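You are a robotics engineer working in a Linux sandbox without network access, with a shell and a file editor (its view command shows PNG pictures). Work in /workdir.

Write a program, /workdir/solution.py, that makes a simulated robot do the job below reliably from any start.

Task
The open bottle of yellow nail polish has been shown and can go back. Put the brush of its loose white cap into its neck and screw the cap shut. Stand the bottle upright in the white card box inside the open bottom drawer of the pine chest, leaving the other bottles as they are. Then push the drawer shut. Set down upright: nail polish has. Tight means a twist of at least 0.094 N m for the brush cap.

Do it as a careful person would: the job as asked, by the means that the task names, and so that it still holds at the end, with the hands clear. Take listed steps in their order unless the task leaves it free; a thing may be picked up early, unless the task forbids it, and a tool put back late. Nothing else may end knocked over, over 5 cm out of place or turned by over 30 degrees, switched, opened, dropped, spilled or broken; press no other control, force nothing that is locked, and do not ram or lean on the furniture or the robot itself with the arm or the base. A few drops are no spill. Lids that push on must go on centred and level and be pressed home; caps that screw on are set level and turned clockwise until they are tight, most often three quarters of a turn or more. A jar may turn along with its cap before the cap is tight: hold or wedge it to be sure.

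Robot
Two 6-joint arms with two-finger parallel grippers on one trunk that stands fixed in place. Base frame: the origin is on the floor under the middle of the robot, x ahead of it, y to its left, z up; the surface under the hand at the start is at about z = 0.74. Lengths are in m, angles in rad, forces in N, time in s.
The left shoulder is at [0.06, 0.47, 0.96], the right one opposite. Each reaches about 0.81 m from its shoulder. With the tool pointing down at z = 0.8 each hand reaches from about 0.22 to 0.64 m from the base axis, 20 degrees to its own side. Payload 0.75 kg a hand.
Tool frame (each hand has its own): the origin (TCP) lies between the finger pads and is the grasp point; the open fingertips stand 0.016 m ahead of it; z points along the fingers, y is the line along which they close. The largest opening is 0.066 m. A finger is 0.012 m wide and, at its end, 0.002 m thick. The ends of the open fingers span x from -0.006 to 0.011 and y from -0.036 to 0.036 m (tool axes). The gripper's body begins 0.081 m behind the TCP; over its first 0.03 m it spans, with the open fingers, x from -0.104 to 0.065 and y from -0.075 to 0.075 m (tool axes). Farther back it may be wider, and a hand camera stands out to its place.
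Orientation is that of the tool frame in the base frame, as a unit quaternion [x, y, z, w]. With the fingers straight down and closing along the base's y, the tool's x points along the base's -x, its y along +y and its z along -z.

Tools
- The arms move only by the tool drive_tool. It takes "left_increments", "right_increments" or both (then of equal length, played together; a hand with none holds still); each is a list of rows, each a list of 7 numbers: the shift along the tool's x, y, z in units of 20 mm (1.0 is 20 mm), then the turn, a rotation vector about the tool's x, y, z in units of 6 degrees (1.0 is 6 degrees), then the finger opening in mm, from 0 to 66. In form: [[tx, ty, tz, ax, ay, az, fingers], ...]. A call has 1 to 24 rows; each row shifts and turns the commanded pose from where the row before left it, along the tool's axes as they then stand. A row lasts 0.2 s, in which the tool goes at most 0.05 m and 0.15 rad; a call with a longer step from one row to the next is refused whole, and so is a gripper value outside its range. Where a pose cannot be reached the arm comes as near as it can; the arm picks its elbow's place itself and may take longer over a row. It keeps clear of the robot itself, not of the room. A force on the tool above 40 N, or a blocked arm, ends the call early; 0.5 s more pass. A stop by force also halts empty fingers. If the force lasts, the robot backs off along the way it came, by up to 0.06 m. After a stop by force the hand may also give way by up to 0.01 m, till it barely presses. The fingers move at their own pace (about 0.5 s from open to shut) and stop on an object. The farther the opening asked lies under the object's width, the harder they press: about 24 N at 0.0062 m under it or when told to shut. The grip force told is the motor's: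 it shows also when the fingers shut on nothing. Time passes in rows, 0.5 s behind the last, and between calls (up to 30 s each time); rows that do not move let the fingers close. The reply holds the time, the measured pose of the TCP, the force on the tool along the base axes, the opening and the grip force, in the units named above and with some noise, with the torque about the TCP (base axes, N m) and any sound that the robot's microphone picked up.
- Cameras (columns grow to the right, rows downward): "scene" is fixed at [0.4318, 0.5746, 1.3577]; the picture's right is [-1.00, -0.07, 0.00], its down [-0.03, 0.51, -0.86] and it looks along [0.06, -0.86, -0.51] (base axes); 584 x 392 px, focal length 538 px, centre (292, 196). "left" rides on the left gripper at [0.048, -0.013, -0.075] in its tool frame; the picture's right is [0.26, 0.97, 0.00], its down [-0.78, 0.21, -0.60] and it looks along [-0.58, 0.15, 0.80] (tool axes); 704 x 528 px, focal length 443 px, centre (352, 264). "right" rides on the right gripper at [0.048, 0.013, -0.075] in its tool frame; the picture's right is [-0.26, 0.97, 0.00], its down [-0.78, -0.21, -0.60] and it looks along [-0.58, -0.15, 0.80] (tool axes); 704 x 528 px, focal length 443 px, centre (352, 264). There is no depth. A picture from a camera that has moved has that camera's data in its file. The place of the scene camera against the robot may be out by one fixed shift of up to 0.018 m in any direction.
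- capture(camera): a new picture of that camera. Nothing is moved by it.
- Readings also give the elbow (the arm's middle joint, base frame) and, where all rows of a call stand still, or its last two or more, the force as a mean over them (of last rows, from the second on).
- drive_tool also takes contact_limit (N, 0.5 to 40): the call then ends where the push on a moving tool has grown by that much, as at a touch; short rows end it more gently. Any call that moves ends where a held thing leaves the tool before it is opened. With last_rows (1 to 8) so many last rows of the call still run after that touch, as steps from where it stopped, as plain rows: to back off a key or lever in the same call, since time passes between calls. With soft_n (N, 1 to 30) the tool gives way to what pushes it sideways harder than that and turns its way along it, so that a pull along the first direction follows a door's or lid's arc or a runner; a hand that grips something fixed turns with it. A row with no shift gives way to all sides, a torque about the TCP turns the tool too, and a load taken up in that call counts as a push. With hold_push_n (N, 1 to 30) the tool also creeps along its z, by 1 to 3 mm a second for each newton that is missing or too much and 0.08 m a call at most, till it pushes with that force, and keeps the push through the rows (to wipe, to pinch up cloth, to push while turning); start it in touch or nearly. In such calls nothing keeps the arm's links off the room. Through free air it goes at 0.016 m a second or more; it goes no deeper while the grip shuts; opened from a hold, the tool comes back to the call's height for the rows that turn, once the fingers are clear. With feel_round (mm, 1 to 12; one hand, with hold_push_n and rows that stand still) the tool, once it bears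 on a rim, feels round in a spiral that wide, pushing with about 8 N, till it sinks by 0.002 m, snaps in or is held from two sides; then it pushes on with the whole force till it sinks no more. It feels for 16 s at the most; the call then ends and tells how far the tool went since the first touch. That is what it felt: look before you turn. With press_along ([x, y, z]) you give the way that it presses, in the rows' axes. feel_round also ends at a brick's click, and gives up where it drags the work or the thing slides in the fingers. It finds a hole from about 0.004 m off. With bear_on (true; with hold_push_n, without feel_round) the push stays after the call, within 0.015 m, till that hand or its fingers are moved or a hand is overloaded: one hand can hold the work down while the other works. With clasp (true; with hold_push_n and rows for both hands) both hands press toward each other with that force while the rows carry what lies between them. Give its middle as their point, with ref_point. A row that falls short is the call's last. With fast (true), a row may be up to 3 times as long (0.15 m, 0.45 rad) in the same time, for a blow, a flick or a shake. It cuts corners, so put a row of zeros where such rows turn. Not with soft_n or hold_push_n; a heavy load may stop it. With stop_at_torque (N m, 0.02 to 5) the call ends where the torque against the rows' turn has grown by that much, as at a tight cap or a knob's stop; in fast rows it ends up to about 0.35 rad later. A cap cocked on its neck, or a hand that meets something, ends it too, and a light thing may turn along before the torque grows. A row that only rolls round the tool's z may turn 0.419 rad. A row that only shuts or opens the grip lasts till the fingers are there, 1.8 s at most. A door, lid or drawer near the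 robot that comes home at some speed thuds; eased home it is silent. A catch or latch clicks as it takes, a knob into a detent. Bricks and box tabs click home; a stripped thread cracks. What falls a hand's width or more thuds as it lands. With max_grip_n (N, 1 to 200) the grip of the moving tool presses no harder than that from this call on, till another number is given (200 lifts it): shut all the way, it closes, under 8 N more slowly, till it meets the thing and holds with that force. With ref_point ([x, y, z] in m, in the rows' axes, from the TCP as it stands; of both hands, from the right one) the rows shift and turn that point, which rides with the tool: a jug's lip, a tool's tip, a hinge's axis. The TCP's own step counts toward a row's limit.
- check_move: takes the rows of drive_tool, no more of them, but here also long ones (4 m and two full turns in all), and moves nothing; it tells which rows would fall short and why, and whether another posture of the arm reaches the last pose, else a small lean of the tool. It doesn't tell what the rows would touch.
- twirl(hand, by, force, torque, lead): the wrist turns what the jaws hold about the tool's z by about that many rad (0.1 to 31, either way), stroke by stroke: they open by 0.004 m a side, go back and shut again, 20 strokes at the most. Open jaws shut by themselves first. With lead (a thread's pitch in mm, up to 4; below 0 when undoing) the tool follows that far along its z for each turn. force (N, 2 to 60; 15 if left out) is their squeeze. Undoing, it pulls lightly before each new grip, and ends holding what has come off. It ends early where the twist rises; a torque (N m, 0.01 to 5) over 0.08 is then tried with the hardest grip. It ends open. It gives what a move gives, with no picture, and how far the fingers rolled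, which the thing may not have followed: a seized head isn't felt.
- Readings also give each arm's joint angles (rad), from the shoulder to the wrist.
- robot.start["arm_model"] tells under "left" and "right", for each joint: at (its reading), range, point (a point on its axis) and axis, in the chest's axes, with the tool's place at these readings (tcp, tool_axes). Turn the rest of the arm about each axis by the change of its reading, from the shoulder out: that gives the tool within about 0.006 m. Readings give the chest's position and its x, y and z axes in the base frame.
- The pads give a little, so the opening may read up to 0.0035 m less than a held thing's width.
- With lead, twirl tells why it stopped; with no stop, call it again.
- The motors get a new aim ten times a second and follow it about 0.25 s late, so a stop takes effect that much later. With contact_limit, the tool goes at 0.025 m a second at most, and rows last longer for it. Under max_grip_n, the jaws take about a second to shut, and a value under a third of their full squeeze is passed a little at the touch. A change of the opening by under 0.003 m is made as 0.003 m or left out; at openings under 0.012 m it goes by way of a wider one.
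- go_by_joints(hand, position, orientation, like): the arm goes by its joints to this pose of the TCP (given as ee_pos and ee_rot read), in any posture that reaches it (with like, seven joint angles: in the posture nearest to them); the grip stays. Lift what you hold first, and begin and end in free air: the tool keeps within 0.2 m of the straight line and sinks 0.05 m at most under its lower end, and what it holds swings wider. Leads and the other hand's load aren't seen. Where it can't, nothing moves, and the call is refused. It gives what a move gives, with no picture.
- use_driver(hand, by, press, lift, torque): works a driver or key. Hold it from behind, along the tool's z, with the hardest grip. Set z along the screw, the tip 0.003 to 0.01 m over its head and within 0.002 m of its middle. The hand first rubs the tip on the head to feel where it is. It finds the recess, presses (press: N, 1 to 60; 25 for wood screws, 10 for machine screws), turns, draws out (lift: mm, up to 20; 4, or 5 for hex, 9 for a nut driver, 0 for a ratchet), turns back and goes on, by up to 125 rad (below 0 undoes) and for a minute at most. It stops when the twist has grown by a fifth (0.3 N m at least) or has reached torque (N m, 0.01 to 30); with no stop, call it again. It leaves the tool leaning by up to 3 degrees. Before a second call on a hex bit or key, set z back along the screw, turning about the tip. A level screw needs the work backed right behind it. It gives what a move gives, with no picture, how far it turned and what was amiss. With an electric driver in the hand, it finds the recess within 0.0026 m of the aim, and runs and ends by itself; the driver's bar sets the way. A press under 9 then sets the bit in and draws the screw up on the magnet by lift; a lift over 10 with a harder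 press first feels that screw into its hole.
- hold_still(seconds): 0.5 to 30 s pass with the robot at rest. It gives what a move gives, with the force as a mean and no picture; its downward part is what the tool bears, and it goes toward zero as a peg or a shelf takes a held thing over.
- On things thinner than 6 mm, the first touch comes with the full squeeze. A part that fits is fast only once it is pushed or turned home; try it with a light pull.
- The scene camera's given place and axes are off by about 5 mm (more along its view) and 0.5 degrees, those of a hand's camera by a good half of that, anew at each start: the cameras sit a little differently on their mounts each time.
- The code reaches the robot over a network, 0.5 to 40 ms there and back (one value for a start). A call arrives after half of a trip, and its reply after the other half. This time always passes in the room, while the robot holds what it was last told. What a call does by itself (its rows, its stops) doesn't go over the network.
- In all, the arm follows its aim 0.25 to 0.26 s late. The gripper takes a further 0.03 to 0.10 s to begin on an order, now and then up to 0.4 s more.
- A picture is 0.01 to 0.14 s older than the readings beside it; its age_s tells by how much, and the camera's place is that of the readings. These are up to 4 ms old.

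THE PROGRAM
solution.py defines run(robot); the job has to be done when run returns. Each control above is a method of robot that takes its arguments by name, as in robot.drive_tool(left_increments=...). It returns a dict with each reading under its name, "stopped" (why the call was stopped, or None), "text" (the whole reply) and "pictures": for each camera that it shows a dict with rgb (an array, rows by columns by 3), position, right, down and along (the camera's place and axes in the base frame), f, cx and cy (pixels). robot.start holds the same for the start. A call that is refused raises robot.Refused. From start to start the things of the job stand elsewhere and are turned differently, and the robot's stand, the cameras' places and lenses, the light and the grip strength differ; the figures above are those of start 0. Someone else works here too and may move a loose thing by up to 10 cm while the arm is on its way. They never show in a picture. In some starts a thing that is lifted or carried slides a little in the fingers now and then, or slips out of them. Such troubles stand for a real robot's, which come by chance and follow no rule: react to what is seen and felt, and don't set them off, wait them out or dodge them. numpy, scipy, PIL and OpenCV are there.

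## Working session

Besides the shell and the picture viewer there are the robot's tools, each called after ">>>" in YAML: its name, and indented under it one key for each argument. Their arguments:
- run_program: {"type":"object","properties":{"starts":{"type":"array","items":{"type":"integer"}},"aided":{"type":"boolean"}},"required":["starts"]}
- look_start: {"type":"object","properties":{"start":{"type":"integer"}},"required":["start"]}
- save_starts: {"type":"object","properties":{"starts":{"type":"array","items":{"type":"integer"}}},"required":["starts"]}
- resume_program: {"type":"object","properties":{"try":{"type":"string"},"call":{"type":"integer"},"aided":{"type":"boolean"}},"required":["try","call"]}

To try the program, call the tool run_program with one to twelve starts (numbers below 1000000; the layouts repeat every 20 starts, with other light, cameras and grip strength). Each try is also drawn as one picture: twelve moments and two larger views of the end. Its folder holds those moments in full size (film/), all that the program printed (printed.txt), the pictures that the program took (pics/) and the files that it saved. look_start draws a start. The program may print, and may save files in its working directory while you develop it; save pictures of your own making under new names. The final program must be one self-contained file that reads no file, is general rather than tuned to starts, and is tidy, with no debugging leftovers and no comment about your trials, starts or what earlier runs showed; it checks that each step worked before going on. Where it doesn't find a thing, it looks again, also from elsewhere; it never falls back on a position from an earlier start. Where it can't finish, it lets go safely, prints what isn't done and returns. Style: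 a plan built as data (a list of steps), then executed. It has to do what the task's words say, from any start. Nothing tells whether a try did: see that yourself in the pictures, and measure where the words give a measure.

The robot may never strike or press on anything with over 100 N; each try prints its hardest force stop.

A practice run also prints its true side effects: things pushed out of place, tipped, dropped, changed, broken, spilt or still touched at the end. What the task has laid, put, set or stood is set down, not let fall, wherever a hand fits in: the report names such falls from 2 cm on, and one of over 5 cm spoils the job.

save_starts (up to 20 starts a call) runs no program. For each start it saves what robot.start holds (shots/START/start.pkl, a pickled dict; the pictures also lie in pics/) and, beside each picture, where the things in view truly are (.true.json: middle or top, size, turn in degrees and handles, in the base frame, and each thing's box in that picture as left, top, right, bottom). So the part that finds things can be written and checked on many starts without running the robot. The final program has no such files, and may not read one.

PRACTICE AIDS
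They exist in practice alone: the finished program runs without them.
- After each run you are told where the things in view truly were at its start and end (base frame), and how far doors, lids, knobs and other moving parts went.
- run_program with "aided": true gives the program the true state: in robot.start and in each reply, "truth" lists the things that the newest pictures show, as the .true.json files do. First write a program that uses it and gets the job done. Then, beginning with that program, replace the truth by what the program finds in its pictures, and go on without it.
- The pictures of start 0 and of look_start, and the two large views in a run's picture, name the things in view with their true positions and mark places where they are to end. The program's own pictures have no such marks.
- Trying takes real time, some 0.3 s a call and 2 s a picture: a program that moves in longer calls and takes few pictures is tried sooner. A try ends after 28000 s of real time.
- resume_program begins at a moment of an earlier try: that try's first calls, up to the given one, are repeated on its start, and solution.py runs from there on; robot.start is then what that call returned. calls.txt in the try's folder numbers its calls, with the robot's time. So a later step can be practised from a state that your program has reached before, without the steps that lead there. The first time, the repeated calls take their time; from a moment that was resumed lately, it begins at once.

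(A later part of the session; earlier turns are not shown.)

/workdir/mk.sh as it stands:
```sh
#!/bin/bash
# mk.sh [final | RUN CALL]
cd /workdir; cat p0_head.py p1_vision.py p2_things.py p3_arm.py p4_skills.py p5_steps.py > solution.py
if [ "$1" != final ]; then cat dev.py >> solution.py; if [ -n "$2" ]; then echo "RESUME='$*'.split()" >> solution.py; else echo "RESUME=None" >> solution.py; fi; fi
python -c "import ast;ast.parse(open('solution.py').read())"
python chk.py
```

>>> run_program:
  starts: [200,201,202,203,204,205,206,207,208,209,210,211]
  aided: false

```text
start 200: the program ran to its end; ended at 479 s after 259 calls; force stops 0; side effects: none; picture: runs/038_start200/film.png
truly, at the start (base frame, m): nail polish bottle middle [0.3, -0.036, 0.765], turned 10.0 degrees; white card box top [0.536, -0.202, 0.802], turned -93.0 degrees; bottom drawer middle [0.643, -0.247, 0.831], slid to 0.253 (shut 0.0, open 0.27); brush cap middle [0.33, 0.0, 0.769], turned -90.0 degrees; brush cap middle [0.517, -0.279, 0.84], turned -94.0 degrees; swatch plate middle [0.45, 0.04, 0.745], turned -90.0 degrees; brush cap middle [0.545, -0.362, 0.836], turned -60.0 degrees; brush cap middle [0.545, -0.271, 0.84], turned -94.0 degrees; nail polish bottle middle [0.517, -0.279, 0.827], turned -94.0 degrees; brush cap middle [0.552, -0.125, 0.84], turned -94.0 degrees; buffing block middle [0.53, 0.04, 0.752], turned -86.0 degrees; brush cap middle [0.581, -0.319, 0.833], turned -120.0 degrees; nail polish bottle middle [0.545, -0.271, 0.827], turned -94.0 degrees; nail polish bottle middle [0.552, -0.125, 0.827], turned -94.0 degrees; brush cap middle [0.594, -0.362, 0.833], turned -90.0 degrees; brush cap middle [0.589, -0.294, 0.833], turned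 -50.0 degrees
truly, at the end (base frame, m): nail polish bottle middle [0.795, -0.184, 0.827], turned -100.0 degrees; bottom drawer middle [0.896, -0.247, 0.831], slid to -0.0 (shut 0.0, open 0.27); brush cap middle [0.46, 0.42, 0.779], turned -90.0 degrees; brush cap middle [0.49, 0.365, 0.779], turned -90.0 degrees; settled polish bottle middle [0.46, 0.42, 0.765], turned -90.0 degrees; settled polish bottle middle [0.49, 0.365, 0.765], turned -90.0 degrees; face cloth middle [0.302, 0.538, 0.743], its own corners [[0.18, 0.64, 0.744], [0.198, 0.424, 0.743], [0.417, 0.44, 0.743], [0.4, 0.657, 0.743]], 100% lying open; mix key middle [0.573, 0.436, 0.78], slid to -0.0 (shut 0.0, open 0.002); nail dryer middle [0.572, 0.24, 0.802], turned -90.0 degrees; practice nail middle [0.46, -0.5, 0.753], turned -90.0 degrees; swatch plate middle [0.45, 0.04, 0.745], turned -90.0 degrees; nail dryer switch middle [0.605, 0.19, 0.758], turned to -11.0 degrees (shut -11.0, open 11.0); mixer cup middle [0.632, 0.46, 0.796], turned to 0.0 degrees (shut 0.0, open 360.0); polish mixer middle [0.62, 0.46, 0.761], turned -90.0 degrees; practice nail middle [0.46, -0.56, 0.753], turned -90.0 degrees; buffing block middle [0.53, 0.04, 0.752], turned -86.0 degrees
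truly, parts that move: bottom drawer slides from 0 (shut) to 270 (open) mm: 253 at the start, -0 to 253 on the way, -0 at the end; mix key slides from 0 (shut) to 2 (open) mm: -0 at the start, -0 to -0 on the way, -0 at the end; nail dryer switch turns from -11 (shut) to 11 (open) degrees: -11 at the start, -11 to -11 on the way, -11 at the end; mixer cup turns from 0 (shut) to 360 (open) degrees: 0 at the start, 0 to 0 on the way, 0 at the end
The bottle is shut tight and stands in the card box, and the drawer is shut.

start 201: the program ran to its end; ended at 480 s after 263 calls; force stops 1, the hardest at 42 N; side effects: none; picture: runs/038_start201/film.png
truly, at the start (base frame, m): nail polish bottle middle [0.233, -0.009, 0.765], turned 99.0 degrees; white card box top [0.535, -0.202, 0.802], turned -93.0 degrees; bottom drawer middle [0.643, -0.248, 0.831], slid to 0.253 (shut 0.0, open 0.27); brush cap middle [0.517, -0.279, 0.84], turned -94.0 degrees; brush cap middle [0.545, -0.271, 0.84], turned -94.0 degrees; nail polish bottle middle [0.517, -0.279, 0.827], turned -94.0 degrees; card box middle [0.535, -0.202, 0.818], turned -93.0 degrees; nail polish bottle middle [0.545, -0.271, 0.827], turned -94.0 degrees; brush cap middle [0.552, -0.125, 0.84], turned -94.0 degrees; brush cap middle [0.33, 0.0, 0.769], turned -90.0 degrees; brush cap middle [0.545, -0.362, 0.836], turned -60.0 degrees; brush cap middle [0.592, -0.266, 0.843], turned -98.0 degrees; brush cap middle [0.595, -0.211, 0.843], turned -80.0 degrees; brush cap middle [0.589, -0.294, 0.833], turned -50.0 degrees; brush cap middle [0.605, -0.239, 0.843], turned -90.0 degrees; brush cap middle [0.581, -0.319, 0.833], turned -120.0 degrees
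truly, at the end (base frame, m): nail polish bottle middle [0.795, -0.178, 0.827], turned -9.0 degrees; bottom drawer middle [0.896, -0.248, 0.831], slid to -0.0 (shut 0.0, open 0.27); nail dryer middle [0.572, 0.24, 0.802], turned -90.0 degrees; practice nail middle [0.46, -0.5, 0.753], turned -90.0 degrees; swatch plate middle [0.45, 0.04, 0.745], turned -90.0 degrees; nail dryer switch middle [0.605, 0.19, 0.758], turned to -11.0 degrees (shut -11.0, open 11.0); brush cap middle [0.57, -0.495, 0.78], turned -90.0 degrees; practice nail middle [0.46, -0.56, 0.753], turned -90.0 degrees; buffing block middle [0.53, 0.04, 0.752], turned -86.0 degrees; top coat bottle middle [0.57, -0.495, 0.765], turned -90.0 degrees
truly, parts that move: bottom drawer slides from 0 (shut) to 270 (open) mm: 253 at the start, -0 to 253 on the way, -0 at the end; mix key slides from 0 (shut) to 2 (open) mm: -0 at the start, -0 to -0 on the way, -0 at the end; nail dryer switch turns from -11 (shut) to 11 (open) degrees: -11 at the start, -11 to -11 on the way, -11 at the end
The bottle is shut tight and stands in the card box, and the drawer is shut.

start 202: the program ran to its end; ended at 1045 s after 653 calls; force stops 0; side effects: none; picture: runs/038_start202/film.png
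truly, at the start (base frame, m): nail polish bottle middle [0.275, 0.09, 0.765], turned 34.0 degrees; white card box top [0.485, -0.152, 0.802], turned -93.0 degrees; bottom drawer middle [0.593, -0.198, 0.831], slid to 0.253 (shut 0.0, open 0.27); brush cap middle [0.28, 0.05, 0.769], turned -90.0 degrees; swatch plate middle [0.4, 0.09, 0.745], turned -90.0 degrees; brush cap middle [0.467, -0.229, 0.84], turned -94.0 degrees; brush cap middle [0.495, -0.221, 0.84], turned -94.0 degrees; buffing block middle [0.48, 0.09, 0.752], turned -86.0 degrees; brush cap middle [0.502, -0.075, 0.84], turned -94.0 degrees; brush cap middle [0.495, -0.312, 0.836], turned -60.0 degrees; nail polish bottle middle [0.467, -0.229, 0.827], turned -94.0 degrees; brush cap middle [0.542, -0.216, 0.843], turned -98.0 degrees; nail polish bottle middle [0.495, -0.221, 0.827], turned -94.0 degrees; brush cap middle [0.531, -0.269, 0.833], turned -120.0 degrees; brush cap middle [0.539, -0.244, 0.833], turned -50.0 degrees; brush cap middle [0.545, -0.161, 0.843], turned -80.0 degrees
truly, at the end (base frame, m): nail polish bottle middle [0.74, -0.136, 0.827], turned -100.0 degrees; bottom drawer middle [0.846, -0.198, 0.831], slid to -0.0 (shut 0.0, open 0.27); nail dryer middle [0.522, 0.29, 0.802], turned -90.0 degrees; swatch plate middle [0.4, 0.09, 0.745], turned -90.0 degrees; practice nail middle [0.41, -0.45, 0.753], turned -90.0 degrees; brush cap middle [0.52, -0.445, 0.78], turned -90.0 degrees; buffing block middle [0.48, 0.09, 0.752], turned -86.0 degrees; practice nail middle [0.41, -0.51, 0.753], turned -90.0 degrees; top coat bottle middle [0.52, -0.445, 0.765], turned -90.0 degrees; brush cap middle [0.59, -0.445, 0.78], turned -90.0 degrees; practice nail middle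 [0.41, -0.57, 0.753], turned -90.0 degrees; gel polish bottle middle [0.59, -0.445, 0.765], turned -90.0 degrees
truly, parts that move: bottom drawer slides from 0 (shut) to 270 (open) mm: 253 at the start, -0 to 253 on the way, -0 at the end; mix key slides from 0 (shut) to 2 (open) mm: -0 at the start, -0 to -0 on the way, -0 at the end; nail dryer switch turns from -11 (shut) to 11 (open) degrees: -11 at the start, -11 to -11 on the way, -11 at the end
Could not set the cap on the neck: the cap is not seen where it should be
Could not set the cap on the neck: the cap is not seen where it should be
Could not put the brush into the neck: the bottle is not seen where it should be
Could not push the drawer shut: the drawer's front is not flush with the chest
The bottle is shut tight and stands in the card box, and the drawer is shut.

start 203: the program ran to its end; ended at 971 s after 614 calls; force stops 2, the hardest at 40 N; side effects: polish lemon tipped; picture: runs/038_start203/film.png
truly, at the start (base frame, m): nail polish bottle middle [0.323, -0.094, 0.765], turned 21.0 degrees; white card box top [0.485, -0.202, 0.802], turned -93.0 degrees; bottom drawer middle [0.593, -0.248, 0.831], slid to 0.253 (shut 0.0, open 0.27); brush cap middle [0.495, -0.362, 0.836], turned -60.0 degrees; brush cap middle [0.467, -0.279, 0.84], turned -94.0 degrees; brush cap middle [0.495, -0.271, 0.84], turned -94.0 degrees; brush cap middle [0.28, 0.0, 0.769], turned -90.0 degrees; brush cap middle [0.531, -0.319, 0.833], turned -120.0 degrees; brush cap middle [0.544, -0.362, 0.833], turned -90.0 degrees; brush cap middle [0.539, -0.294, 0.833], turned -50.0 degrees; brush cap middle [0.542, -0.266, 0.843], turned -98.0 degrees; nail polish bottle middle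 [0.495, -0.362, 0.823], turned -60.0 degrees; brush cap middle [0.557, -0.313, 0.833], turned -90.0 degrees; nail polish bottle middle [0.467, -0.279, 0.827], turned -94.0 degrees; brush cap middle [0.576, -0.344, 0.834], turned -90.0 degrees; nail polish bottle middle [0.495, -0.271, 0.827], turned -94.0 degrees
truly, at the end (base frame, m): nail polish bottle middle [0.28, 0.108, 0.753], turned -6.0 degrees; bottom drawer middle [0.622, -0.248, 0.831], slid to 0.2241 (shut 0.0, open 0.27); brush cap middle [0.44, 0.365, 0.779], turned -90.0 degrees; brush cap middle [0.41, 0.42, 0.779], turned -90.0 degrees; settled polish bottle middle [0.44, 0.365, 0.765], turned -90.0 degrees; settled polish bottle middle [0.41, 0.42, 0.765], turned -90.0 degrees; brush cap middle [0.523, -0.271, 0.84], turned -94.0 degrees; brush cap middle [0.56, -0.319, 0.833], turned -120.0 degrees; brush cap middle [0.571, -0.266, 0.843], turned -98.0 degrees; brush cap middle [0.568, -0.294, 0.833], turned -50.0 degrees; brush cap middle [0.279, 0.095, 0.753], turned 174.0 degrees; face cloth middle [0.252, 0.538, 0.743], its own corners [[0.13, 0.64, 0.744], [0.148, 0.424, 0.743], [0.367, 0.44, 0.743], [0.35, 0.657, 0.743]], 100% lying open; brush cap middle [0.573, -0.362, 0.833], turned -90.0 degrees; brush cap middle [0.574, -0.211, 0.843], turned -80.0 degrees; brush cap middle [0.584, -0.239, 0.843], turned -90.0 degrees; nail dryer middle [0.522, 0.24, 0.802], turned -90.0 degrees
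truly, parts that move: bottom drawer slides from 0 (shut) to 270 (open) mm: 253 at the start, 224.1 to 253 on the way, 224.1 at the end; dryer fan turns from 0 (shut) to 360 (open) degrees: 0 at the start, 0 to 0 on the way, 0 at the end; mix key slides from 0 (shut) to 2 (open) mm: -0 at the start, -0 to -0 on the way, -0 at the end; nail dryer switch turns from -11 (shut) to 11 (open) degrees: -11 at the start, -11 to -11 on the way, -11 at the end; mixer cup turns from 0 (shut) to 360 (open) degrees: 0 at the start, 0 to 0 on the way, 0 at the end
Could not stand the bottle in the card box: stopped in row 7 (right hand): the held thing left the tool; the commanded pose is now the measured one
Could not stand the bottle in the card box: stopped in row 6 (right hand): the held thing left the tool; the commanded pose is now the measured one
Could not pick up what has fallen over: stopped in row 9 (right hand): the force on the tool passed its limit at 40 N (the readings are from after the stop); the commanded pose is now the measured one
Could not pick up what has fallen over: stopped in row 3 (right hand): the force on the tool passed its limit at 40 N (the readings are from after the stop); the commanded pose is now the measured one
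Could not bring it upright: stopped in row 16 (left hand): the held thing left the tool; the commanded pose is now the measured one
Could not stand the bottle in the card box: the card box is not seen where it should be
Could not stand the bottle in the card box: the card box is not seen where it should be
Not done: stand the bottle in the card box; see that the bottle stands in the box; push the drawer shut; take the hands away

start 204: the program ran to its end; ended at 500 s after 273 calls; force stops 0; side effects: none; picture: runs/038_start204/film.png
truly, at the start (base frame, m): nail polish bottle middle [0.231, -0.069, 0.765], turned -34.0 degrees; bottom drawer middle [0.643, -0.297, 0.831], slid to 0.253 (shut 0.0, open 0.27); brush cap middle [0.33, -0.05, 0.769], turned -90.0 degrees; brush cap middle [0.517, -0.329, 0.84], turned -94.0 degrees; brush cap middle [0.545, -0.321, 0.84], turned -94.0 degrees; brush cap middle [0.545, -0.412, 0.836], turned -60.0 degrees; nail polish bottle middle [0.517, -0.329, 0.827], turned -94.0 degrees; swatch plate middle [0.45, -0.01, 0.745], turned -90.0 degrees; nail polish bottle middle [0.545, -0.321, 0.827], turned -94.0 degrees; brush cap middle [0.581, -0.369, 0.833], turned -120.0 degrees; brush cap middle [0.592, -0.316, 0.843], turned -98.0 degrees; brush cap middle [0.589, -0.344, 0.833], turned -50.0 degrees; nail polish bottle middle [0.545, -0.412, 0.823], turned -60.0 degrees; brush cap middle [0.594, -0.412, 0.833], turned -90.0 degrees; brush cap middle [0.605, -0.289, 0.843], turned -90.0 degrees; brush cap middle [0.595, -0.26, 0.843], turned -80.0 degrees
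truly, at the end (base frame, m): nail polish bottle middle [0.793, -0.231, 0.827], turned 171.0 degrees; bottom drawer middle [0.896, -0.297, 0.831], slid to -0.0 (shut 0.0, open 0.27); nail dryer middle [0.572, 0.19, 0.802], turned -90.0 degrees; practice nail middle [0.46, -0.55, 0.753], turned -90.0 degrees; nail dryer switch middle [0.605, 0.14, 0.758], turned to -11.0 degrees (shut -11.0, open 11.0); swatch plate middle [0.45, -0.01, 0.745], turned -90.0 degrees; brush cap middle [0.57, -0.545, 0.78], turned -90.0 degrees
truly, parts that move: bottom drawer slides from 0 (shut) to 270 (open) mm: 253 at the start, -0 to 253 on the way, -0 at the end; mix key slides from 0 (shut) to 2 (open) mm: -0 at the start, -0 to -0 on the way, -0 at the end; nail dryer switch turns from -11 (shut) to 11 (open) degrees: -11 at the start, -11 to -11 on the way, -11 at the end; mixer cup turns from 0 (shut) to 360 (open) degrees: 0 at the start, 0 to 0 on the way, 0 at the end; dryer fan turns from 0 (shut) to 360 (open) degrees: 0 at the start, 0 to 0 on the way, 0 at the end
The bottle is shut tight and stands in the card box, and the drawer is shut.

start 205: the program ran to its end; ended at 495 s after 261 calls; force stops 1, the hardest at 40 N; side effects: none; picture: runs/038_start205/film.png
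truly, at the start (base frame, m): nail polish bottle middle [0.389, -0.05, 0.765], turned -116.0 degrees; white card box top [0.536, -0.152, 0.802], turned -93.0 degrees; bottom drawer middle [0.643, -0.197, 0.831], slid to 0.253 (shut 0.0, open 0.27); brush cap middle [0.517, -0.229, 0.84], turned -94.0 degrees; brush cap middle [0.33, 0.05, 0.769], turned -90.0 degrees; brush cap middle [0.545, -0.221, 0.84], turned -94.0 degrees; brush cap middle [0.545, -0.312, 0.836], turned -60.0 degrees; nail polish bottle middle [0.517, -0.229, 0.827], turned -94.0 degrees; brush cap middle [0.581, -0.269, 0.833], turned -120.0 degrees; nail polish bottle middle [0.545, -0.221, 0.827], turned -94.0 degrees; brush cap middle [0.592, -0.216, 0.843], turned -98.0 degrees; nail polish bottle middle [0.545, -0.312, 0.823], turned -60.0 degrees; brush cap middle [0.589, -0.244, 0.833], turned -50.0 degrees; brush cap middle [0.594, -0.312, 0.833], turned -90.0 degrees; brush cap middle [0.607, -0.262, 0.833], turned -90.0 degrees; brush cap middle [0.605, -0.189, 0.843], turned -90.0 degrees
truly, at the end (base frame, m): nail polish bottle middle [0.793, -0.134, 0.827], turned 82.0 degrees; bottom drawer middle [0.896, -0.197, 0.831], slid to -0.0 (shut 0.0, open 0.27); swatch plate middle [0.45, 0.09, 0.745], turned -90.0 degrees; practice nail middle [0.46, -0.45, 0.753], turned -90.0 degrees; nail dryer middle [0.572, 0.29, 0.802], turned -90.0 degrees; brush cap middle [0.57, -0.445, 0.78], turned -90.0 degrees; practice nail middle [0.46, -0.51, 0.753], turned -90.0 degrees; nail dryer switch middle [0.605, 0.24, 0.758], turned to -11.0 degrees (shut -11.0, open 11.0); buffing block middle [0.53, 0.09, 0.752], turned -86.0 degrees; top coat bottle middle [0.57, -0.445, 0.765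], turned -90.0 degrees; practice nail middle [0.46, -0.57, 0.753], turned -90.0 degrees
truly, parts that move: bottom drawer slides from 0 (shut) to 270 (open) mm: 253 at the start, -0 to 253 on the way, -0 at the end; dryer fan turns from 0 (shut) to 360 (open) degrees: 0 at the start, 0 to 0 on the way, 0 at the end; nail dryer switch turns from -11 (shut) to 11 (open) degrees: -11 at the start, -11 to -11 on the way, -11 at the end
The bottle is shut tight and stands in the card box, and the drawer is shut.

start 206: the program ran to its end; ended at 735 s after 443 calls; force stops 0; side effects: none; picture: runs/038_start206/film.png
truly, at the start (base frame, m): nail polish bottle middle [0.398, -0.026, 0.765], turned 155.0 degrees; bottom drawer middle [0.643, -0.248, 0.831], slid to 0.253 (shut 0.0, open 0.27); brush cap middle [0.33, 0.0, 0.769], turned -90.0 degrees; brush cap middle [0.545, -0.362, 0.836], turned -60.0 degrees; nail polish bottle middle [0.545, -0.362, 0.823], turned -60.0 degrees; brush cap middle [0.545, -0.271, 0.84], turned -94.0 degrees; brush cap middle [0.594, -0.362, 0.833], turned -90.0 degrees; brush cap middle [0.581, -0.319, 0.833], turned -120.0 degrees; swatch plate middle [0.45, 0.04, 0.745], turned -90.0 degrees; brush cap middle [0.589, -0.294, 0.833], turned -50.0 degrees; brush cap middle [0.607, -0.313, 0.833], turned -90.0 degrees; brush cap middle [0.592, -0.266, 0.843], turned -98.0 degrees; brush cap middle [0.626, -0.344, 0.834], turned -90.0 degrees; nail polish bottle middle [0.594, -0.362, 0.821], turned -90.0 degrees; nail polish bottle middle [0.581, -0.319, 0.822], turned -120.0 degrees; brush cap middle [0.65, -0.378, 0.838], turned -90.0 degrees
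truly, at the end (base frame, m): nail polish bottle middle [0.791, -0.179, 0.827], turned -96.0 degrees; bottom drawer middle [0.896, -0.248, 0.831], slid to -0.0 (shut 0.0, open 0.27); brush cap middle [0.46, 0.42, 0.779], turned -90.0 degrees; brush cap middle [0.49, 0.365, 0.779], turned -90.0 degrees; settled polish bottle middle [0.46, 0.42, 0.765], turned -90.0 degrees; settled polish bottle middle [0.49, 0.365, 0.765], turned -90.0 degrees; face cloth middle [0.302, 0.538, 0.743], its own corners [[0.18, 0.64, 0.744], [0.198, 0.424, 0.743], [0.417, 0.44, 0.743], [0.4, 0.657, 0.743]], 100% lying open; mix key middle [0.573, 0.436, 0.78], slid to -0.0 (shut 0.0, open 0.002); nail dryer middle [0.572, 0.24, 0.802], turned -90.0 degrees; dryer fan middle [0.614, 0.24, 0.812], turned to 0.0 degrees (shut 0.0, open 360.0); swatch plate middle [0.45, 0.04, 0.745], turned -90.0 degrees; brush cap middle [0.57, -0.495, 0.78], turned -90.0 degrees; nail dryer switch middle [0.605, 0.19, 0.758], turned to -11.0 degrees (shut -11.0, open 11.0); mixer cup middle [0.632, 0.46, 0.796], turned to 0.0 degrees (shut 0.0, open 360.0); polish mixer middle [0.62, 0.46, 0.761], turned -90.0 degrees; buffing block middle [0.53, 0.04, 0.752], turned -86.0 degrees
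truly, parts that move: bottom drawer slides from 0 (shut) to 270 (open) mm: 253 at the start, -0 to 253 on the way, -0 at the end; mix key slides from 0 (shut) to 2 (open) mm: -0 at the start, -0 to -0 on the way, -0 at the end; dryer fan turns from 0 (shut) to 360 (open) degrees: 0 at the start, 0 to 0 on the way, 0 at the end; nail dryer switch turns from -11 (shut) to 11 (open) degrees: -11 at the start, -11 to -11 on the way, -11 at the end; mixer cup turns from 0 (shut) to 360 (open) degrees: 0 at the start, 0 to 0 on the way, 0 at the end
Could not set the cap on the neck: the cap is not seen where it should be
Could not set the cap on the neck: the cap is not seen where it should be
Could not lift the bottle: stopped in row 8 (right hand): the held thing left the tool; the commanded pose is now the measured one
The bottle is shut tight and stands in the card box, and the drawer is shut.

start 207: the program ran to its end; ended at 433 s after 224 calls; force stops 0; side effects: none; picture: runs/038_start207/film.png
truly, at the start (base frame, m): nail polish bottle middle [0.277, -0.081, 0.765], turned 40.0 degrees; white card box top [0.535, -0.202, 0.802], turned -93.0 degrees; bottom drawer middle [0.643, -0.248, 0.831], slid to 0.253 (shut 0.0, open 0.27); brush cap middle [0.545, -0.362, 0.836], turned -60.0 degrees; brush cap middle [0.517, -0.279, 0.84], turned -94.0 degrees; brush cap middle [0.545, -0.271, 0.84], turned -94.0 degrees; brush cap middle [0.594, -0.362, 0.833], turned -90.0 degrees; brush cap middle [0.581, -0.319, 0.833], turned -120.0 degrees; nail polish bottle middle [0.545, -0.362, 0.823], turned -60.0 degrees; brush cap middle [0.589, -0.294, 0.833], turned -50.0 degrees; nail polish bottle middle [0.517, -0.279, 0.827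], turned -94.0 degrees; brush cap middle [0.592, -0.266, 0.843], turned -98.0 degrees; brush cap middle [0.607, -0.313, 0.833], turned -90.0 degrees; brush cap middle [0.33, 0.0, 0.769], turned -90.0 degrees; brush cap middle [0.626, -0.344, 0.834], turned -90.0 degrees; nail polish bottle middle [0.545, -0.271, 0.827], turned -94.0 degrees
truly, at the end (base frame, m): nail polish bottle middle [0.792, -0.184, 0.827], turned -98.0 degrees; bottom drawer middle [0.896, -0.248, 0.831], slid to -0.0 (shut 0.0, open 0.27); nail dryer middle [0.572, 0.24, 0.802], turned -90.0 degrees; practice nail middle [0.46, -0.5, 0.753], turned -90.0 degrees; swatch plate middle [0.45, 0.04, 0.745], turned -90.0 degrees; brush cap middle [0.57, -0.495, 0.78], turned -90.0 degrees; practice nail middle [0.46, -0.56, 0.753], turned -90.0 degrees; buffing block middle [0.53, 0.04, 0.752], turned -86.0 degrees; top coat bottle middle [0.57, -0.495, 0.765], turned -90.0 degrees
truly, parts that move: bottom drawer slides from 0 (shut) to 270 (open) mm: 253 at the start, -0 to 253 on the way, -0 at the end; mix key slides from 0 (shut) to 2 (open) mm: -0 at the start, -0 to -0 on the way, -0 at the end
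The bottle is shut tight and stands in the card box, and the drawer is shut.

start 208: the program ran to its end; ended at 473 s after 244 calls; force stops 1, the hardest at 43 N; side effects: none; picture: runs/038_start208/film.png
truly, at the start (base frame, m): nail polish bottle middle [0.378, -0.119, 0.765], turned -52.0 degrees; white card box top [0.535, -0.202, 0.802], turned -93.0 degrees; bottom drawer middle [0.643, -0.248, 0.831], slid to 0.253 (shut 0.0, open 0.27); brush cap middle [0.545, -0.362, 0.836], turned -60.0 degrees; brush cap middle [0.517, -0.279, 0.84], turned -94.0 degrees; brush cap middle [0.545, -0.271, 0.84], turned -94.0 degrees; brush cap middle [0.581, -0.319, 0.833], turned -120.0 degrees; brush cap middle [0.594, -0.362, 0.833], turned -90.0 degrees; nail polish bottle middle [0.545, -0.362, 0.823], turned -60.0 degrees; brush cap middle [0.589, -0.294, 0.833], turned -50.0 degrees; nail polish bottle middle [0.517, -0.279, 0.827], turned -94.0 degrees; brush cap middle [0.592, -0.266, 0.843], turned -98.0 degrees; brush cap middle [0.607, -0.313, 0.833], turned -90.0 degrees; brush cap middle [0.626, -0.344, 0.834], turned -90.0 degrees; nail polish bottle middle [0.545, -0.271, 0.827], turned -94.0 degrees; nail polish bottle middle [0.581, -0.319, 0.822], turned -120.0 degrees
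truly, at the end (base frame, m): nail polish bottle middle [0.791, -0.177, 0.827], turned 171.0 degrees; bottom drawer middle [0.896, -0.248, 0.831], slid to -0.0 (shut 0.0, open 0.27); nail dryer middle [0.572, 0.24, 0.802], turned -90.0 degrees; practice nail middle [0.46, -0.5, 0.753], turned -90.0 degrees; swatch plate middle [0.45, 0.04, 0.745], turned -90.0 degrees; brush cap middle [0.57, -0.495, 0.78], turned -90.0 degrees; nail dryer switch middle [0.605, 0.19, 0.758], turned to -11.0 degrees (shut -11.0, open 11.0); practice nail middle [0.46, -0.56, 0.753], turned -90.0 degrees; buffing block middle [0.53, 0.04, 0.752], turned -86.0 degrees; top coat bottle middle [0.57, -0.495, 0.765], turned -90.0 degrees
truly, parts that move: bottom drawer slides from 0 (shut) to 270 (open) mm: 253 at the start, -0 to 253 on the way, -0 at the end; nail dryer switch turns from -11 (shut) to 11 (open) degrees: -11 at the start, -11 to -11 on the way, -11 at the end
The bottle is shut tight and stands in the card box, and the drawer is shut.

start 209: the program ran to its end; ended at 426 s after 224 calls; force stops 1, the hardest at 40 N; side effects: none; picture: runs/038_start209/film.png
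truly, at the start (base frame, m): nail polish bottle middle [0.261, -0.003, 0.765], turned 45.0 degrees; white card box top [0.536, -0.202, 0.802], turned -93.0 degrees; bottom drawer middle [0.643, -0.247, 0.831], slid to 0.253 (shut 0.0, open 0.27); brush cap middle [0.33, 0.0, 0.769], turned -90.0 degrees; brush cap middle [0.517, -0.279, 0.84], turned -94.0 degrees; brush cap middle [0.545, -0.362, 0.836], turned -60.0 degrees; brush cap middle [0.545, -0.271, 0.84], turned -94.0 degrees; nail polish bottle middle [0.517, -0.279, 0.827], turned -94.0 degrees; nail polish bottle middle [0.545, -0.271, 0.827], turned -94.0 degrees; brush cap middle [0.581, -0.319, 0.833], turned -120.0 degrees; nail polish bottle middle [0.545, -0.362, 0.823], turned -60.0 degrees; swatch plate middle [0.45, 0.04, 0.745], turned -90.0 degrees; brush cap middle [0.592, -0.266, 0.843], turned -98.0 degrees; brush cap middle [0.589, -0.294, 0.833], turned -50.0 degrees; brush cap middle [0.552, -0.125, 0.84], turned -94.0 degrees; brush cap middle [0.594, -0.362, 0.833], turned -90.0 degrees
truly, at the end (base frame, m): nail polish bottle middle [0.791, -0.183, 0.827], turned -100.0 degrees; bottom drawer middle [0.896, -0.247, 0.831], slid to -0.0 (shut 0.0, open 0.27); nail dryer middle [0.572, 0.24, 0.802], turned -90.0 degrees; practice nail middle [0.46, -0.5, 0.753], turned -90.0 degrees; swatch plate middle [0.45, 0.04, 0.745], turned -90.0 degrees; brush cap middle [0.57, -0.495, 0.78], turned -90.0 degrees; practice nail middle [0.46, -0.56, 0.753], turned -90.0 degrees; top coat bottle middle [0.57, -0.495, 0.765], turned -90.0 degrees; buffing block middle [0.53, 0.04, 0.752], turned -86.0 degrees
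truly, parts that move: bottom drawer slides from 0 (shut) to 270 (open) mm: 253 at the start, -0 to 253 on the way, -0 at the end
The bottle is shut tight and stands in the card box, and the drawer is shut.

start 210: the program ran to its end; ended at 479 s after 246 calls; force stops 0; side effects: none; picture: runs/038_start210/film.png
truly, at the start (base frame, m): nail polish bottle middle [0.351, 0.004, 0.765], turned -72.0 degrees; bottom drawer middle [0.593, -0.247, 0.831], slid to 0.253 (shut 0.0, open 0.27); brush cap middle [0.467, -0.279, 0.84], turned -94.0 degrees; brush cap middle [0.495, -0.362, 0.836], turned -60.0 degrees; brush cap middle [0.495, -0.271, 0.84], turned -94.0 degrees; brush cap middle [0.531, -0.319, 0.833], turned -120.0 degrees; brush cap middle [0.542, -0.266, 0.843], turned -98.0 degrees; brush cap middle [0.544, -0.362, 0.833], turned -90.0 degrees; brush cap middle [0.539, -0.294, 0.833], turned -50.0 degrees; nail polish bottle middle [0.495, -0.362, 0.823], turned -60.0 degrees; brush cap middle [0.557, -0.312, 0.833], turned -90.0 degrees; nail polish bottle middle [0.495, -0.271, 0.827], turned -94.0 degrees; brush cap middle [0.555, -0.239, 0.843], turned -90.0 degrees; brush cap middle [0.576, -0.344, 0.834], turned -90.0 degrees; swatch plate middle [0.4, 0.04, 0.745], turned -90.0 degrees; nail polish bottle middle [0.531, -0.319, 0.822], turned -120.0 degrees
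truly, at the end (base frame, m): nail polish bottle middle [0.741, -0.179, 0.827], turned 171.0 degrees; bottom drawer middle [0.846, -0.247, 0.831], slid to -0.0 (shut 0.0, open 0.27); nail dryer middle [0.522, 0.24, 0.802], turned -90.0 degrees; practice nail middle [0.41, -0.5, 0.753], turned -90.0 degrees; swatch plate middle [0.4, 0.04, 0.745], turned -90.0 degrees; mixer cup middle [0.582, 0.46, 0.796], turned to 0.0 degrees (shut 0.0, open 360.0); polish mixer middle [0.57, 0.46, 0.761], turned -90.0 degrees; buffing block middle [0.48, 0.04, 0.752], turned -86.0 degrees; practice nail middle [0.41, -0.56, 0.753], turned -90.0 degrees
truly, parts that move: bottom drawer slides from 0 (shut) to 270 (open) mm: 253 at the start, -0 to 253 on the way, -0 at the end; dryer fan turns from 0 (shut) to 360 (open) degrees: 0 at the start, 0 to 0 on the way, 0 at the end; mix key slides from 0 (shut) to 2 (open) mm: -0 at the start, -0 to -0 on the way, -0 at the end; nail dryer switch turns from -11 (shut) to 11 (open) degrees: -11 at the start, -11 to -11 on the way, -11 at the end; mixer cup turns from 0 (shut) to 360 (open) degrees: 0 at the start, 0 to 0 on the way, 0 at the end
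The bottle is shut tight and stands in the card box, and the drawer is shut.

start 211: the program ran to its end; ended at 546 s after 321 calls; force stops 0; side effects: none; picture: runs/038_start211/film.png
truly, at the start (base frame, m): nail polish bottle middle [0.393, -0.141, 0.765], turned 99.0 degrees; bottom drawer middle [0.643, -0.247, 0.831], slid to 0.253 (shut 0.0, open 0.27); brush cap middle [0.33, 0.0, 0.769], turned -90.0 degrees; swatch plate middle [0.45, 0.04, 0.745], turned -90.0 degrees; brush cap middle [0.552, -0.125, 0.84], turned -94.0 degrees; brush cap middle [0.545, -0.362, 0.836], turned -60.0 degrees; buffing block middle [0.53, 0.04, 0.752], turned -86.0 degrees; brush cap middle [0.545, -0.271, 0.84], turned -94.0 degrees; brush cap middle [0.616, -0.122, 0.843], turned -70.0 degrees; brush cap middle [0.581, -0.319, 0.833], turned -120.0 degrees; brush cap middle [0.594, -0.362, 0.833], turned -90.0 degrees; brush cap middle [0.601, -0.153, 0.843], turned -105.0 degrees; brush cap middle [0.589, -0.294, 0.833], turned -50.0 degrees; brush cap middle [0.592, -0.266, 0.843], turned -98.0 degrees; card box middle [0.536, -0.202, 0.818], turned -93.0 degrees; nail polish bottle middle [0.616, -0.122, 0.824], turned -70.0 degrees
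truly, at the end (base frame, m): nail polish bottle middle [0.794, -0.185, 0.827], turned -10.0 degrees; bottom drawer middle [0.896, -0.247, 0.831], slid to -0.0 (shut 0.0, open 0.27); brush cap middle [0.46, 0.42, 0.779], turned -90.0 degrees; brush cap middle [0.49, 0.365, 0.779], turned -90.0 degrees; settled polish bottle middle [0.46, 0.42, 0.765], turned -90.0 degrees; settled polish bottle middle [0.49, 0.365, 0.765], turned -90.0 degrees; face cloth middle [0.302, 0.538, 0.743], its own corners [[0.18, 0.64, 0.744], [0.198, 0.424, 0.743], [0.417, 0.44, 0.743], [0.4, 0.657, 0.743]], 100% lying open; mix key middle [0.573, 0.436, 0.78], slid to -0.0 (shut 0.0, open 0.002); nail dryer middle [0.572, 0.24, 0.802], turned -90.0 degrees; dryer fan middle [0.614, 0.24, 0.812], turned to 0.0 degrees (shut 0.0, open 360.0); practice nail middle [0.46, -0.5, 0.753], turned -90.0 degrees; swatch plate middle [0.45, 0.04, 0.745], turned -90.0 degrees; nail dryer switch middle [0.605, 0.19, 0.758], turned to -11.0 degrees (shut -11.0, open 11.0); brush cap middle [0.57, -0.495, 0.78], turned -90.0 degrees; mixer cup middle [0.632, 0.46, 0.796], turned to 0.0 degrees (shut 0.0, open 360.0); polish mixer middle [0.62, 0.46, 0.761], turned -90.0 degrees
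truly, parts that move: bottom drawer slides from 0 (shut) to 270 (open) mm: 253 at the start, -0 to 253 on the way, -0 at the end; mix key slides from 0 (shut) to 2 (open) mm: -0 at the start, -0 to -0 on the way, -0 at the end; dryer fan turns from 0 (shut) to 360 (open) degrees: 0 at the start, 0 to 0 on the way, 0 at the end; nail dryer switch turns from -11 (shut) to 11 (open) degrees: -11 at the start, -11 to -11 on the way, -11 at the end; mixer cup turns from 0 (shut) to 360 (open) degrees: 0 at the start, 0 to 0 on the way, 0 at the end
The bottle is shut tight and stands in the card box, and the drawer is shut.
```

View /workdir/runs/038_start203/film.png

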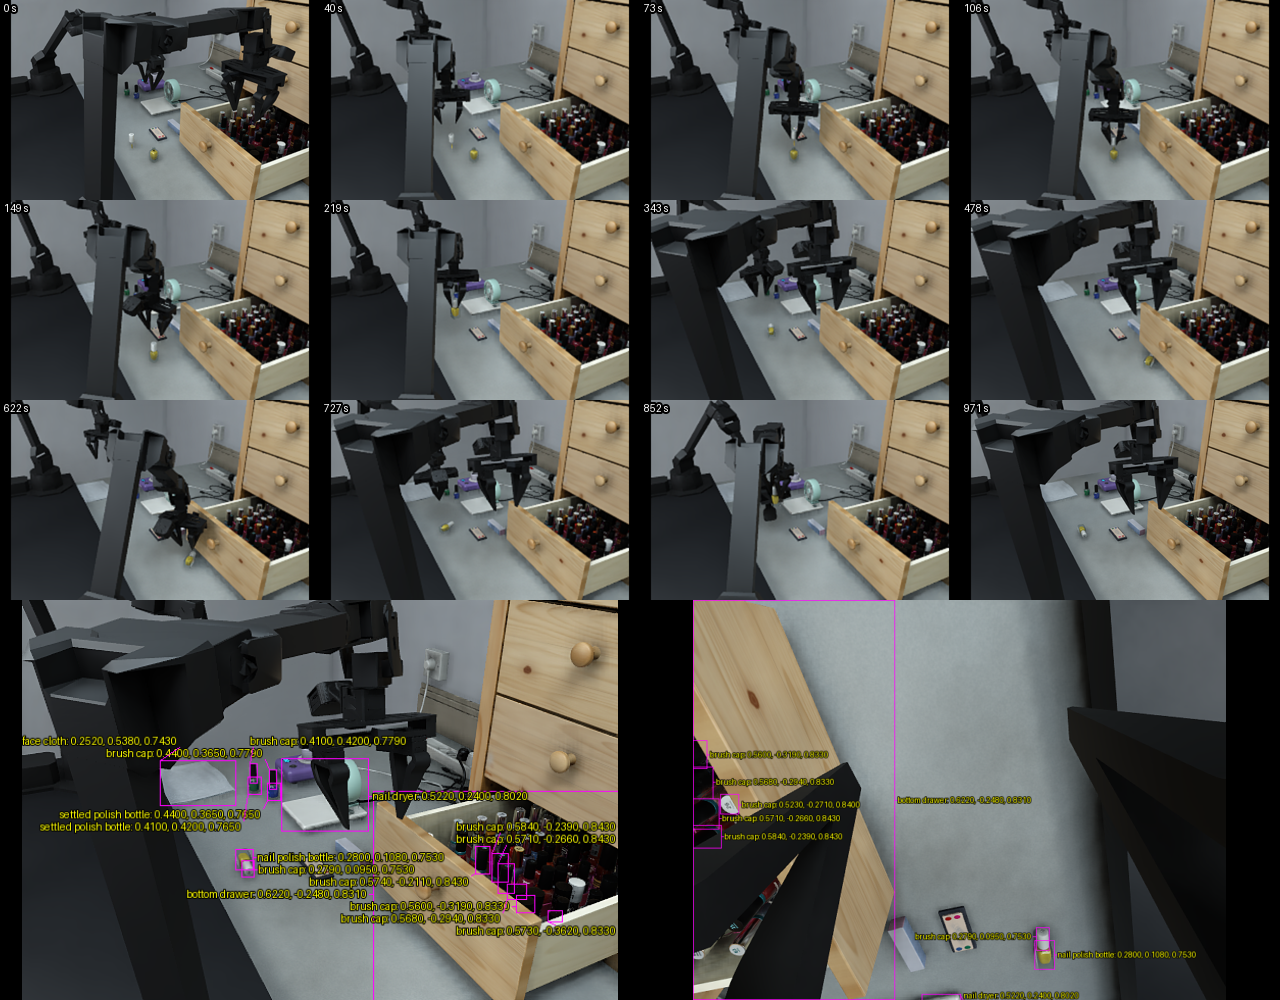

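```bash
cd /workdir && cp solution.py old/solution_038.py; ls runs/038_start203 runs/038_start203/pics | head -100 | tr '\n' ' '; cat runs/038_start203/printed.txt | cut -c1-150; grep -v "drive_tool$\|hold_still$" runs/038_start203/calls.txt | tr '\n' ';' | cut -c1-3000
```

```text
runs/038_start203: calls.txt film film.png pics printed.txt solution.py  runs/038_start203/pics: 000_left.json 000_left.png 000_right.json 000_right.png 000_scene.json 000_scene.png 006_left.json 006_left.png 012_right.json 012_right.png 015_right.json 015_right.png 019_right.json 019_right.png 022_right.json 022_right.png 026_right.json 026_right.png 030_right.json 030_right.png 035_right.json 035_right.png 040_right.json 040_right.png 043_right.json 043_right.png 052_right.json 052_right.png 057_right.json 057_right.png 062_right.json 062_right.png 067_right.json 067_right.png 077_right.json 077_right.png 080_right.json 080_right.png 095_right.json 095_right.png 099_right.json 099_right.png 111_right.json 111_right.png 125_right.json 125_right.png 128_right.json 128_right.png 131_right.json 131_right.png 138_right.json 138_right.png 142_right.json 142_right.png 153_right.json 153_right.png 161_right.json 161_right.png 168_right.json 168_right.png 176_right.json 176_right.png 179_right.json 179_right.png 187_right.json 187_right.png 193_left.json 193_left.png 196_left.json 196_left.png 200_left.json 200_left.png 214_right.json 214_right.png 222_right.json 222_right.png 246_right.json 246_right.png 254_right.json 254_right.png 261_right.json 261_right.png 270_right.json 270_right.png 278_left.json 278_left.png 281_left.json 281_left.png 287_left.json 287_left.png 302_right.json Could not stand the bottle in the card box: stopped in row 7 (right hand): the held thing left the tool; the commanded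 pose is now the measured one
Could not stand the bottle in the card box: stopped in row 6 (right hand): the held thing left the tool; the commanded pose is now the measured one
Could not pick up what has fallen over: stopped in row 9 (right hand): the force on the tool passed its limit at 40 N (the readings are from after the
Could not pick up what has fallen over: stopped in row 3 (right hand): the force on the tool passed its limit at 40 N (the readings are from after the
Could not bring it upright: stopped in row 16 (left hand): the held thing left the tool; the commanded pose is now the measured one
Could not stand the bottle in the card box: the card box is not seen where it should be
Could not stand the bottle in the card box: the card box is not seen where it should be
Not done: stand the bottle in the card box; see that the bottle stands in the box; push the drawer shut; take the hands away
2 1.9 s go_by_joints;5 6.6 s capture;7 8.5 s go_by_joints;10 14.4 s capture;13 17.8 s capture;16 21.8 s capture;19 24.9 s capture;22 28.1 s capture;25 34.5 s capture;29 41.0 s capture;33 46.0 s capture;36 49.2 s capture;43 57.2 s capture;47 63.5 s capture;51 68.6 s capture;55 74.0 s capture;63 84.3 s capture;66 87.8 s capture;78 102.5 s capture;81 106.0 s capture;91 118.8 s capture;103 133.4 s capture;106 136.2 s capture;109 139.0 s capture;114 150.1 s capture;118 155.6 s capture;127 174.2 s capture;134 183.3 s capture;140 189.7 s capture;147 204.9 s capture;150 208.6 s capture;157 225.2 s capture;162 234.7 s capture;165 238.0 s capture;169 243.1 s capture;181 260.8 s capture;189 269.8 s capture;211 294.6 s capture;218 305.3 s capture;225 318.5 s capture;229 324.6 s go_by_joints;233 332.7 s capture;236 337.6 s go_by_joints;240 346.9 s capture;243 350.7 s capture;249 358.6 s capture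;262 392.6 s capture;266 397.2 s capture;270 401.4 s capture;274 406.8 s capture;280 414.2 s capture;290 427.7 s capture;296 434.2 s capture;303 442.1 s capture;313 454.0 s capture;320 467.2 s capture;324 472.9 s go_by_joints;328 481.0 s capture;331 485.4 s capture;334 491.5 s capture;337 497.2 s capture;340 501.7 s capture;342 505.7 s go_by_joints;346 513.1 s capture;352 525.8 s capture;355 530.0 s go_by_joints;359 536.1 s capture;362 540.6 s capture;365 546.6 s capture;368 552.3 s capture;371 556.8 s capture;373 560.8 s go_by_joints;377 568.5 s capture;383 581.2 s capture;386 584.8 s capture;395 596.9 s go_by_joints;399 603.6 s capture;403 610.4 s capture;416 627.4 s capture;429 645.0 s capture;449 684.8 s go_by_joints;453 695.7 s capture;456 699.4 s capture;460 704.6 s capture;474 730.1 s go_by_joints;477 738.7 s go_by_joints;480 741.8 s capture;486 757.5 s capture;489 761.3 s capture;493 766.5 s capture;508 800.7 s capture;512 805.5 s capture;516 810.2 s capture;520 815.6 s capture;529 826.8 s capture;537 836.1 s capture;547 850.1 s capture;556 860.5 s capture;563 868.3 s capture;570 876.2 s capture;577 890.1 s capture;581 898.4 s capture;584 903.6 s capture;587 908.9 s capture;590 913.9 s capture;592 917.9 s go_by_joints;595 924.2 s capture;598 929.4 s capture;601 935.0 s capture;604 940.7 s capture;606 945.4 s go_by_joints;
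```

```bash
cd /workdir && ./mk.sh && cat sh.py
```

```text
# sh.py run zoom box|all tag...
from off import *
run,zoom,box,*tags=sys.argv[1:];ims=[]
for r in run.split(','):
  for v in load(r):
    if tags and not any(v.tag.startswith(t) or v.tag.split('.')[1]==t for t in tags): continue
    F=v.e['fits'];keep={}
    for f in F:
        if f[0] not in keep or f[2]>keep[f[0]][2]: keep[f[0]]=f
    F=list(keep.values());P=[f[3] for f in F]
    b=(0,0,704,528) if box=='all' else (None if box=='fit' and P else eval(box) if box!='fit' else (0,0,704,528))
    ims.append(draw(v,P,b,float(zoom),v.tag[-12:]+' '+' '.join('%s %.2f'%(f[0][:3],f[2]) for f in F)))
sheet(ims)
```

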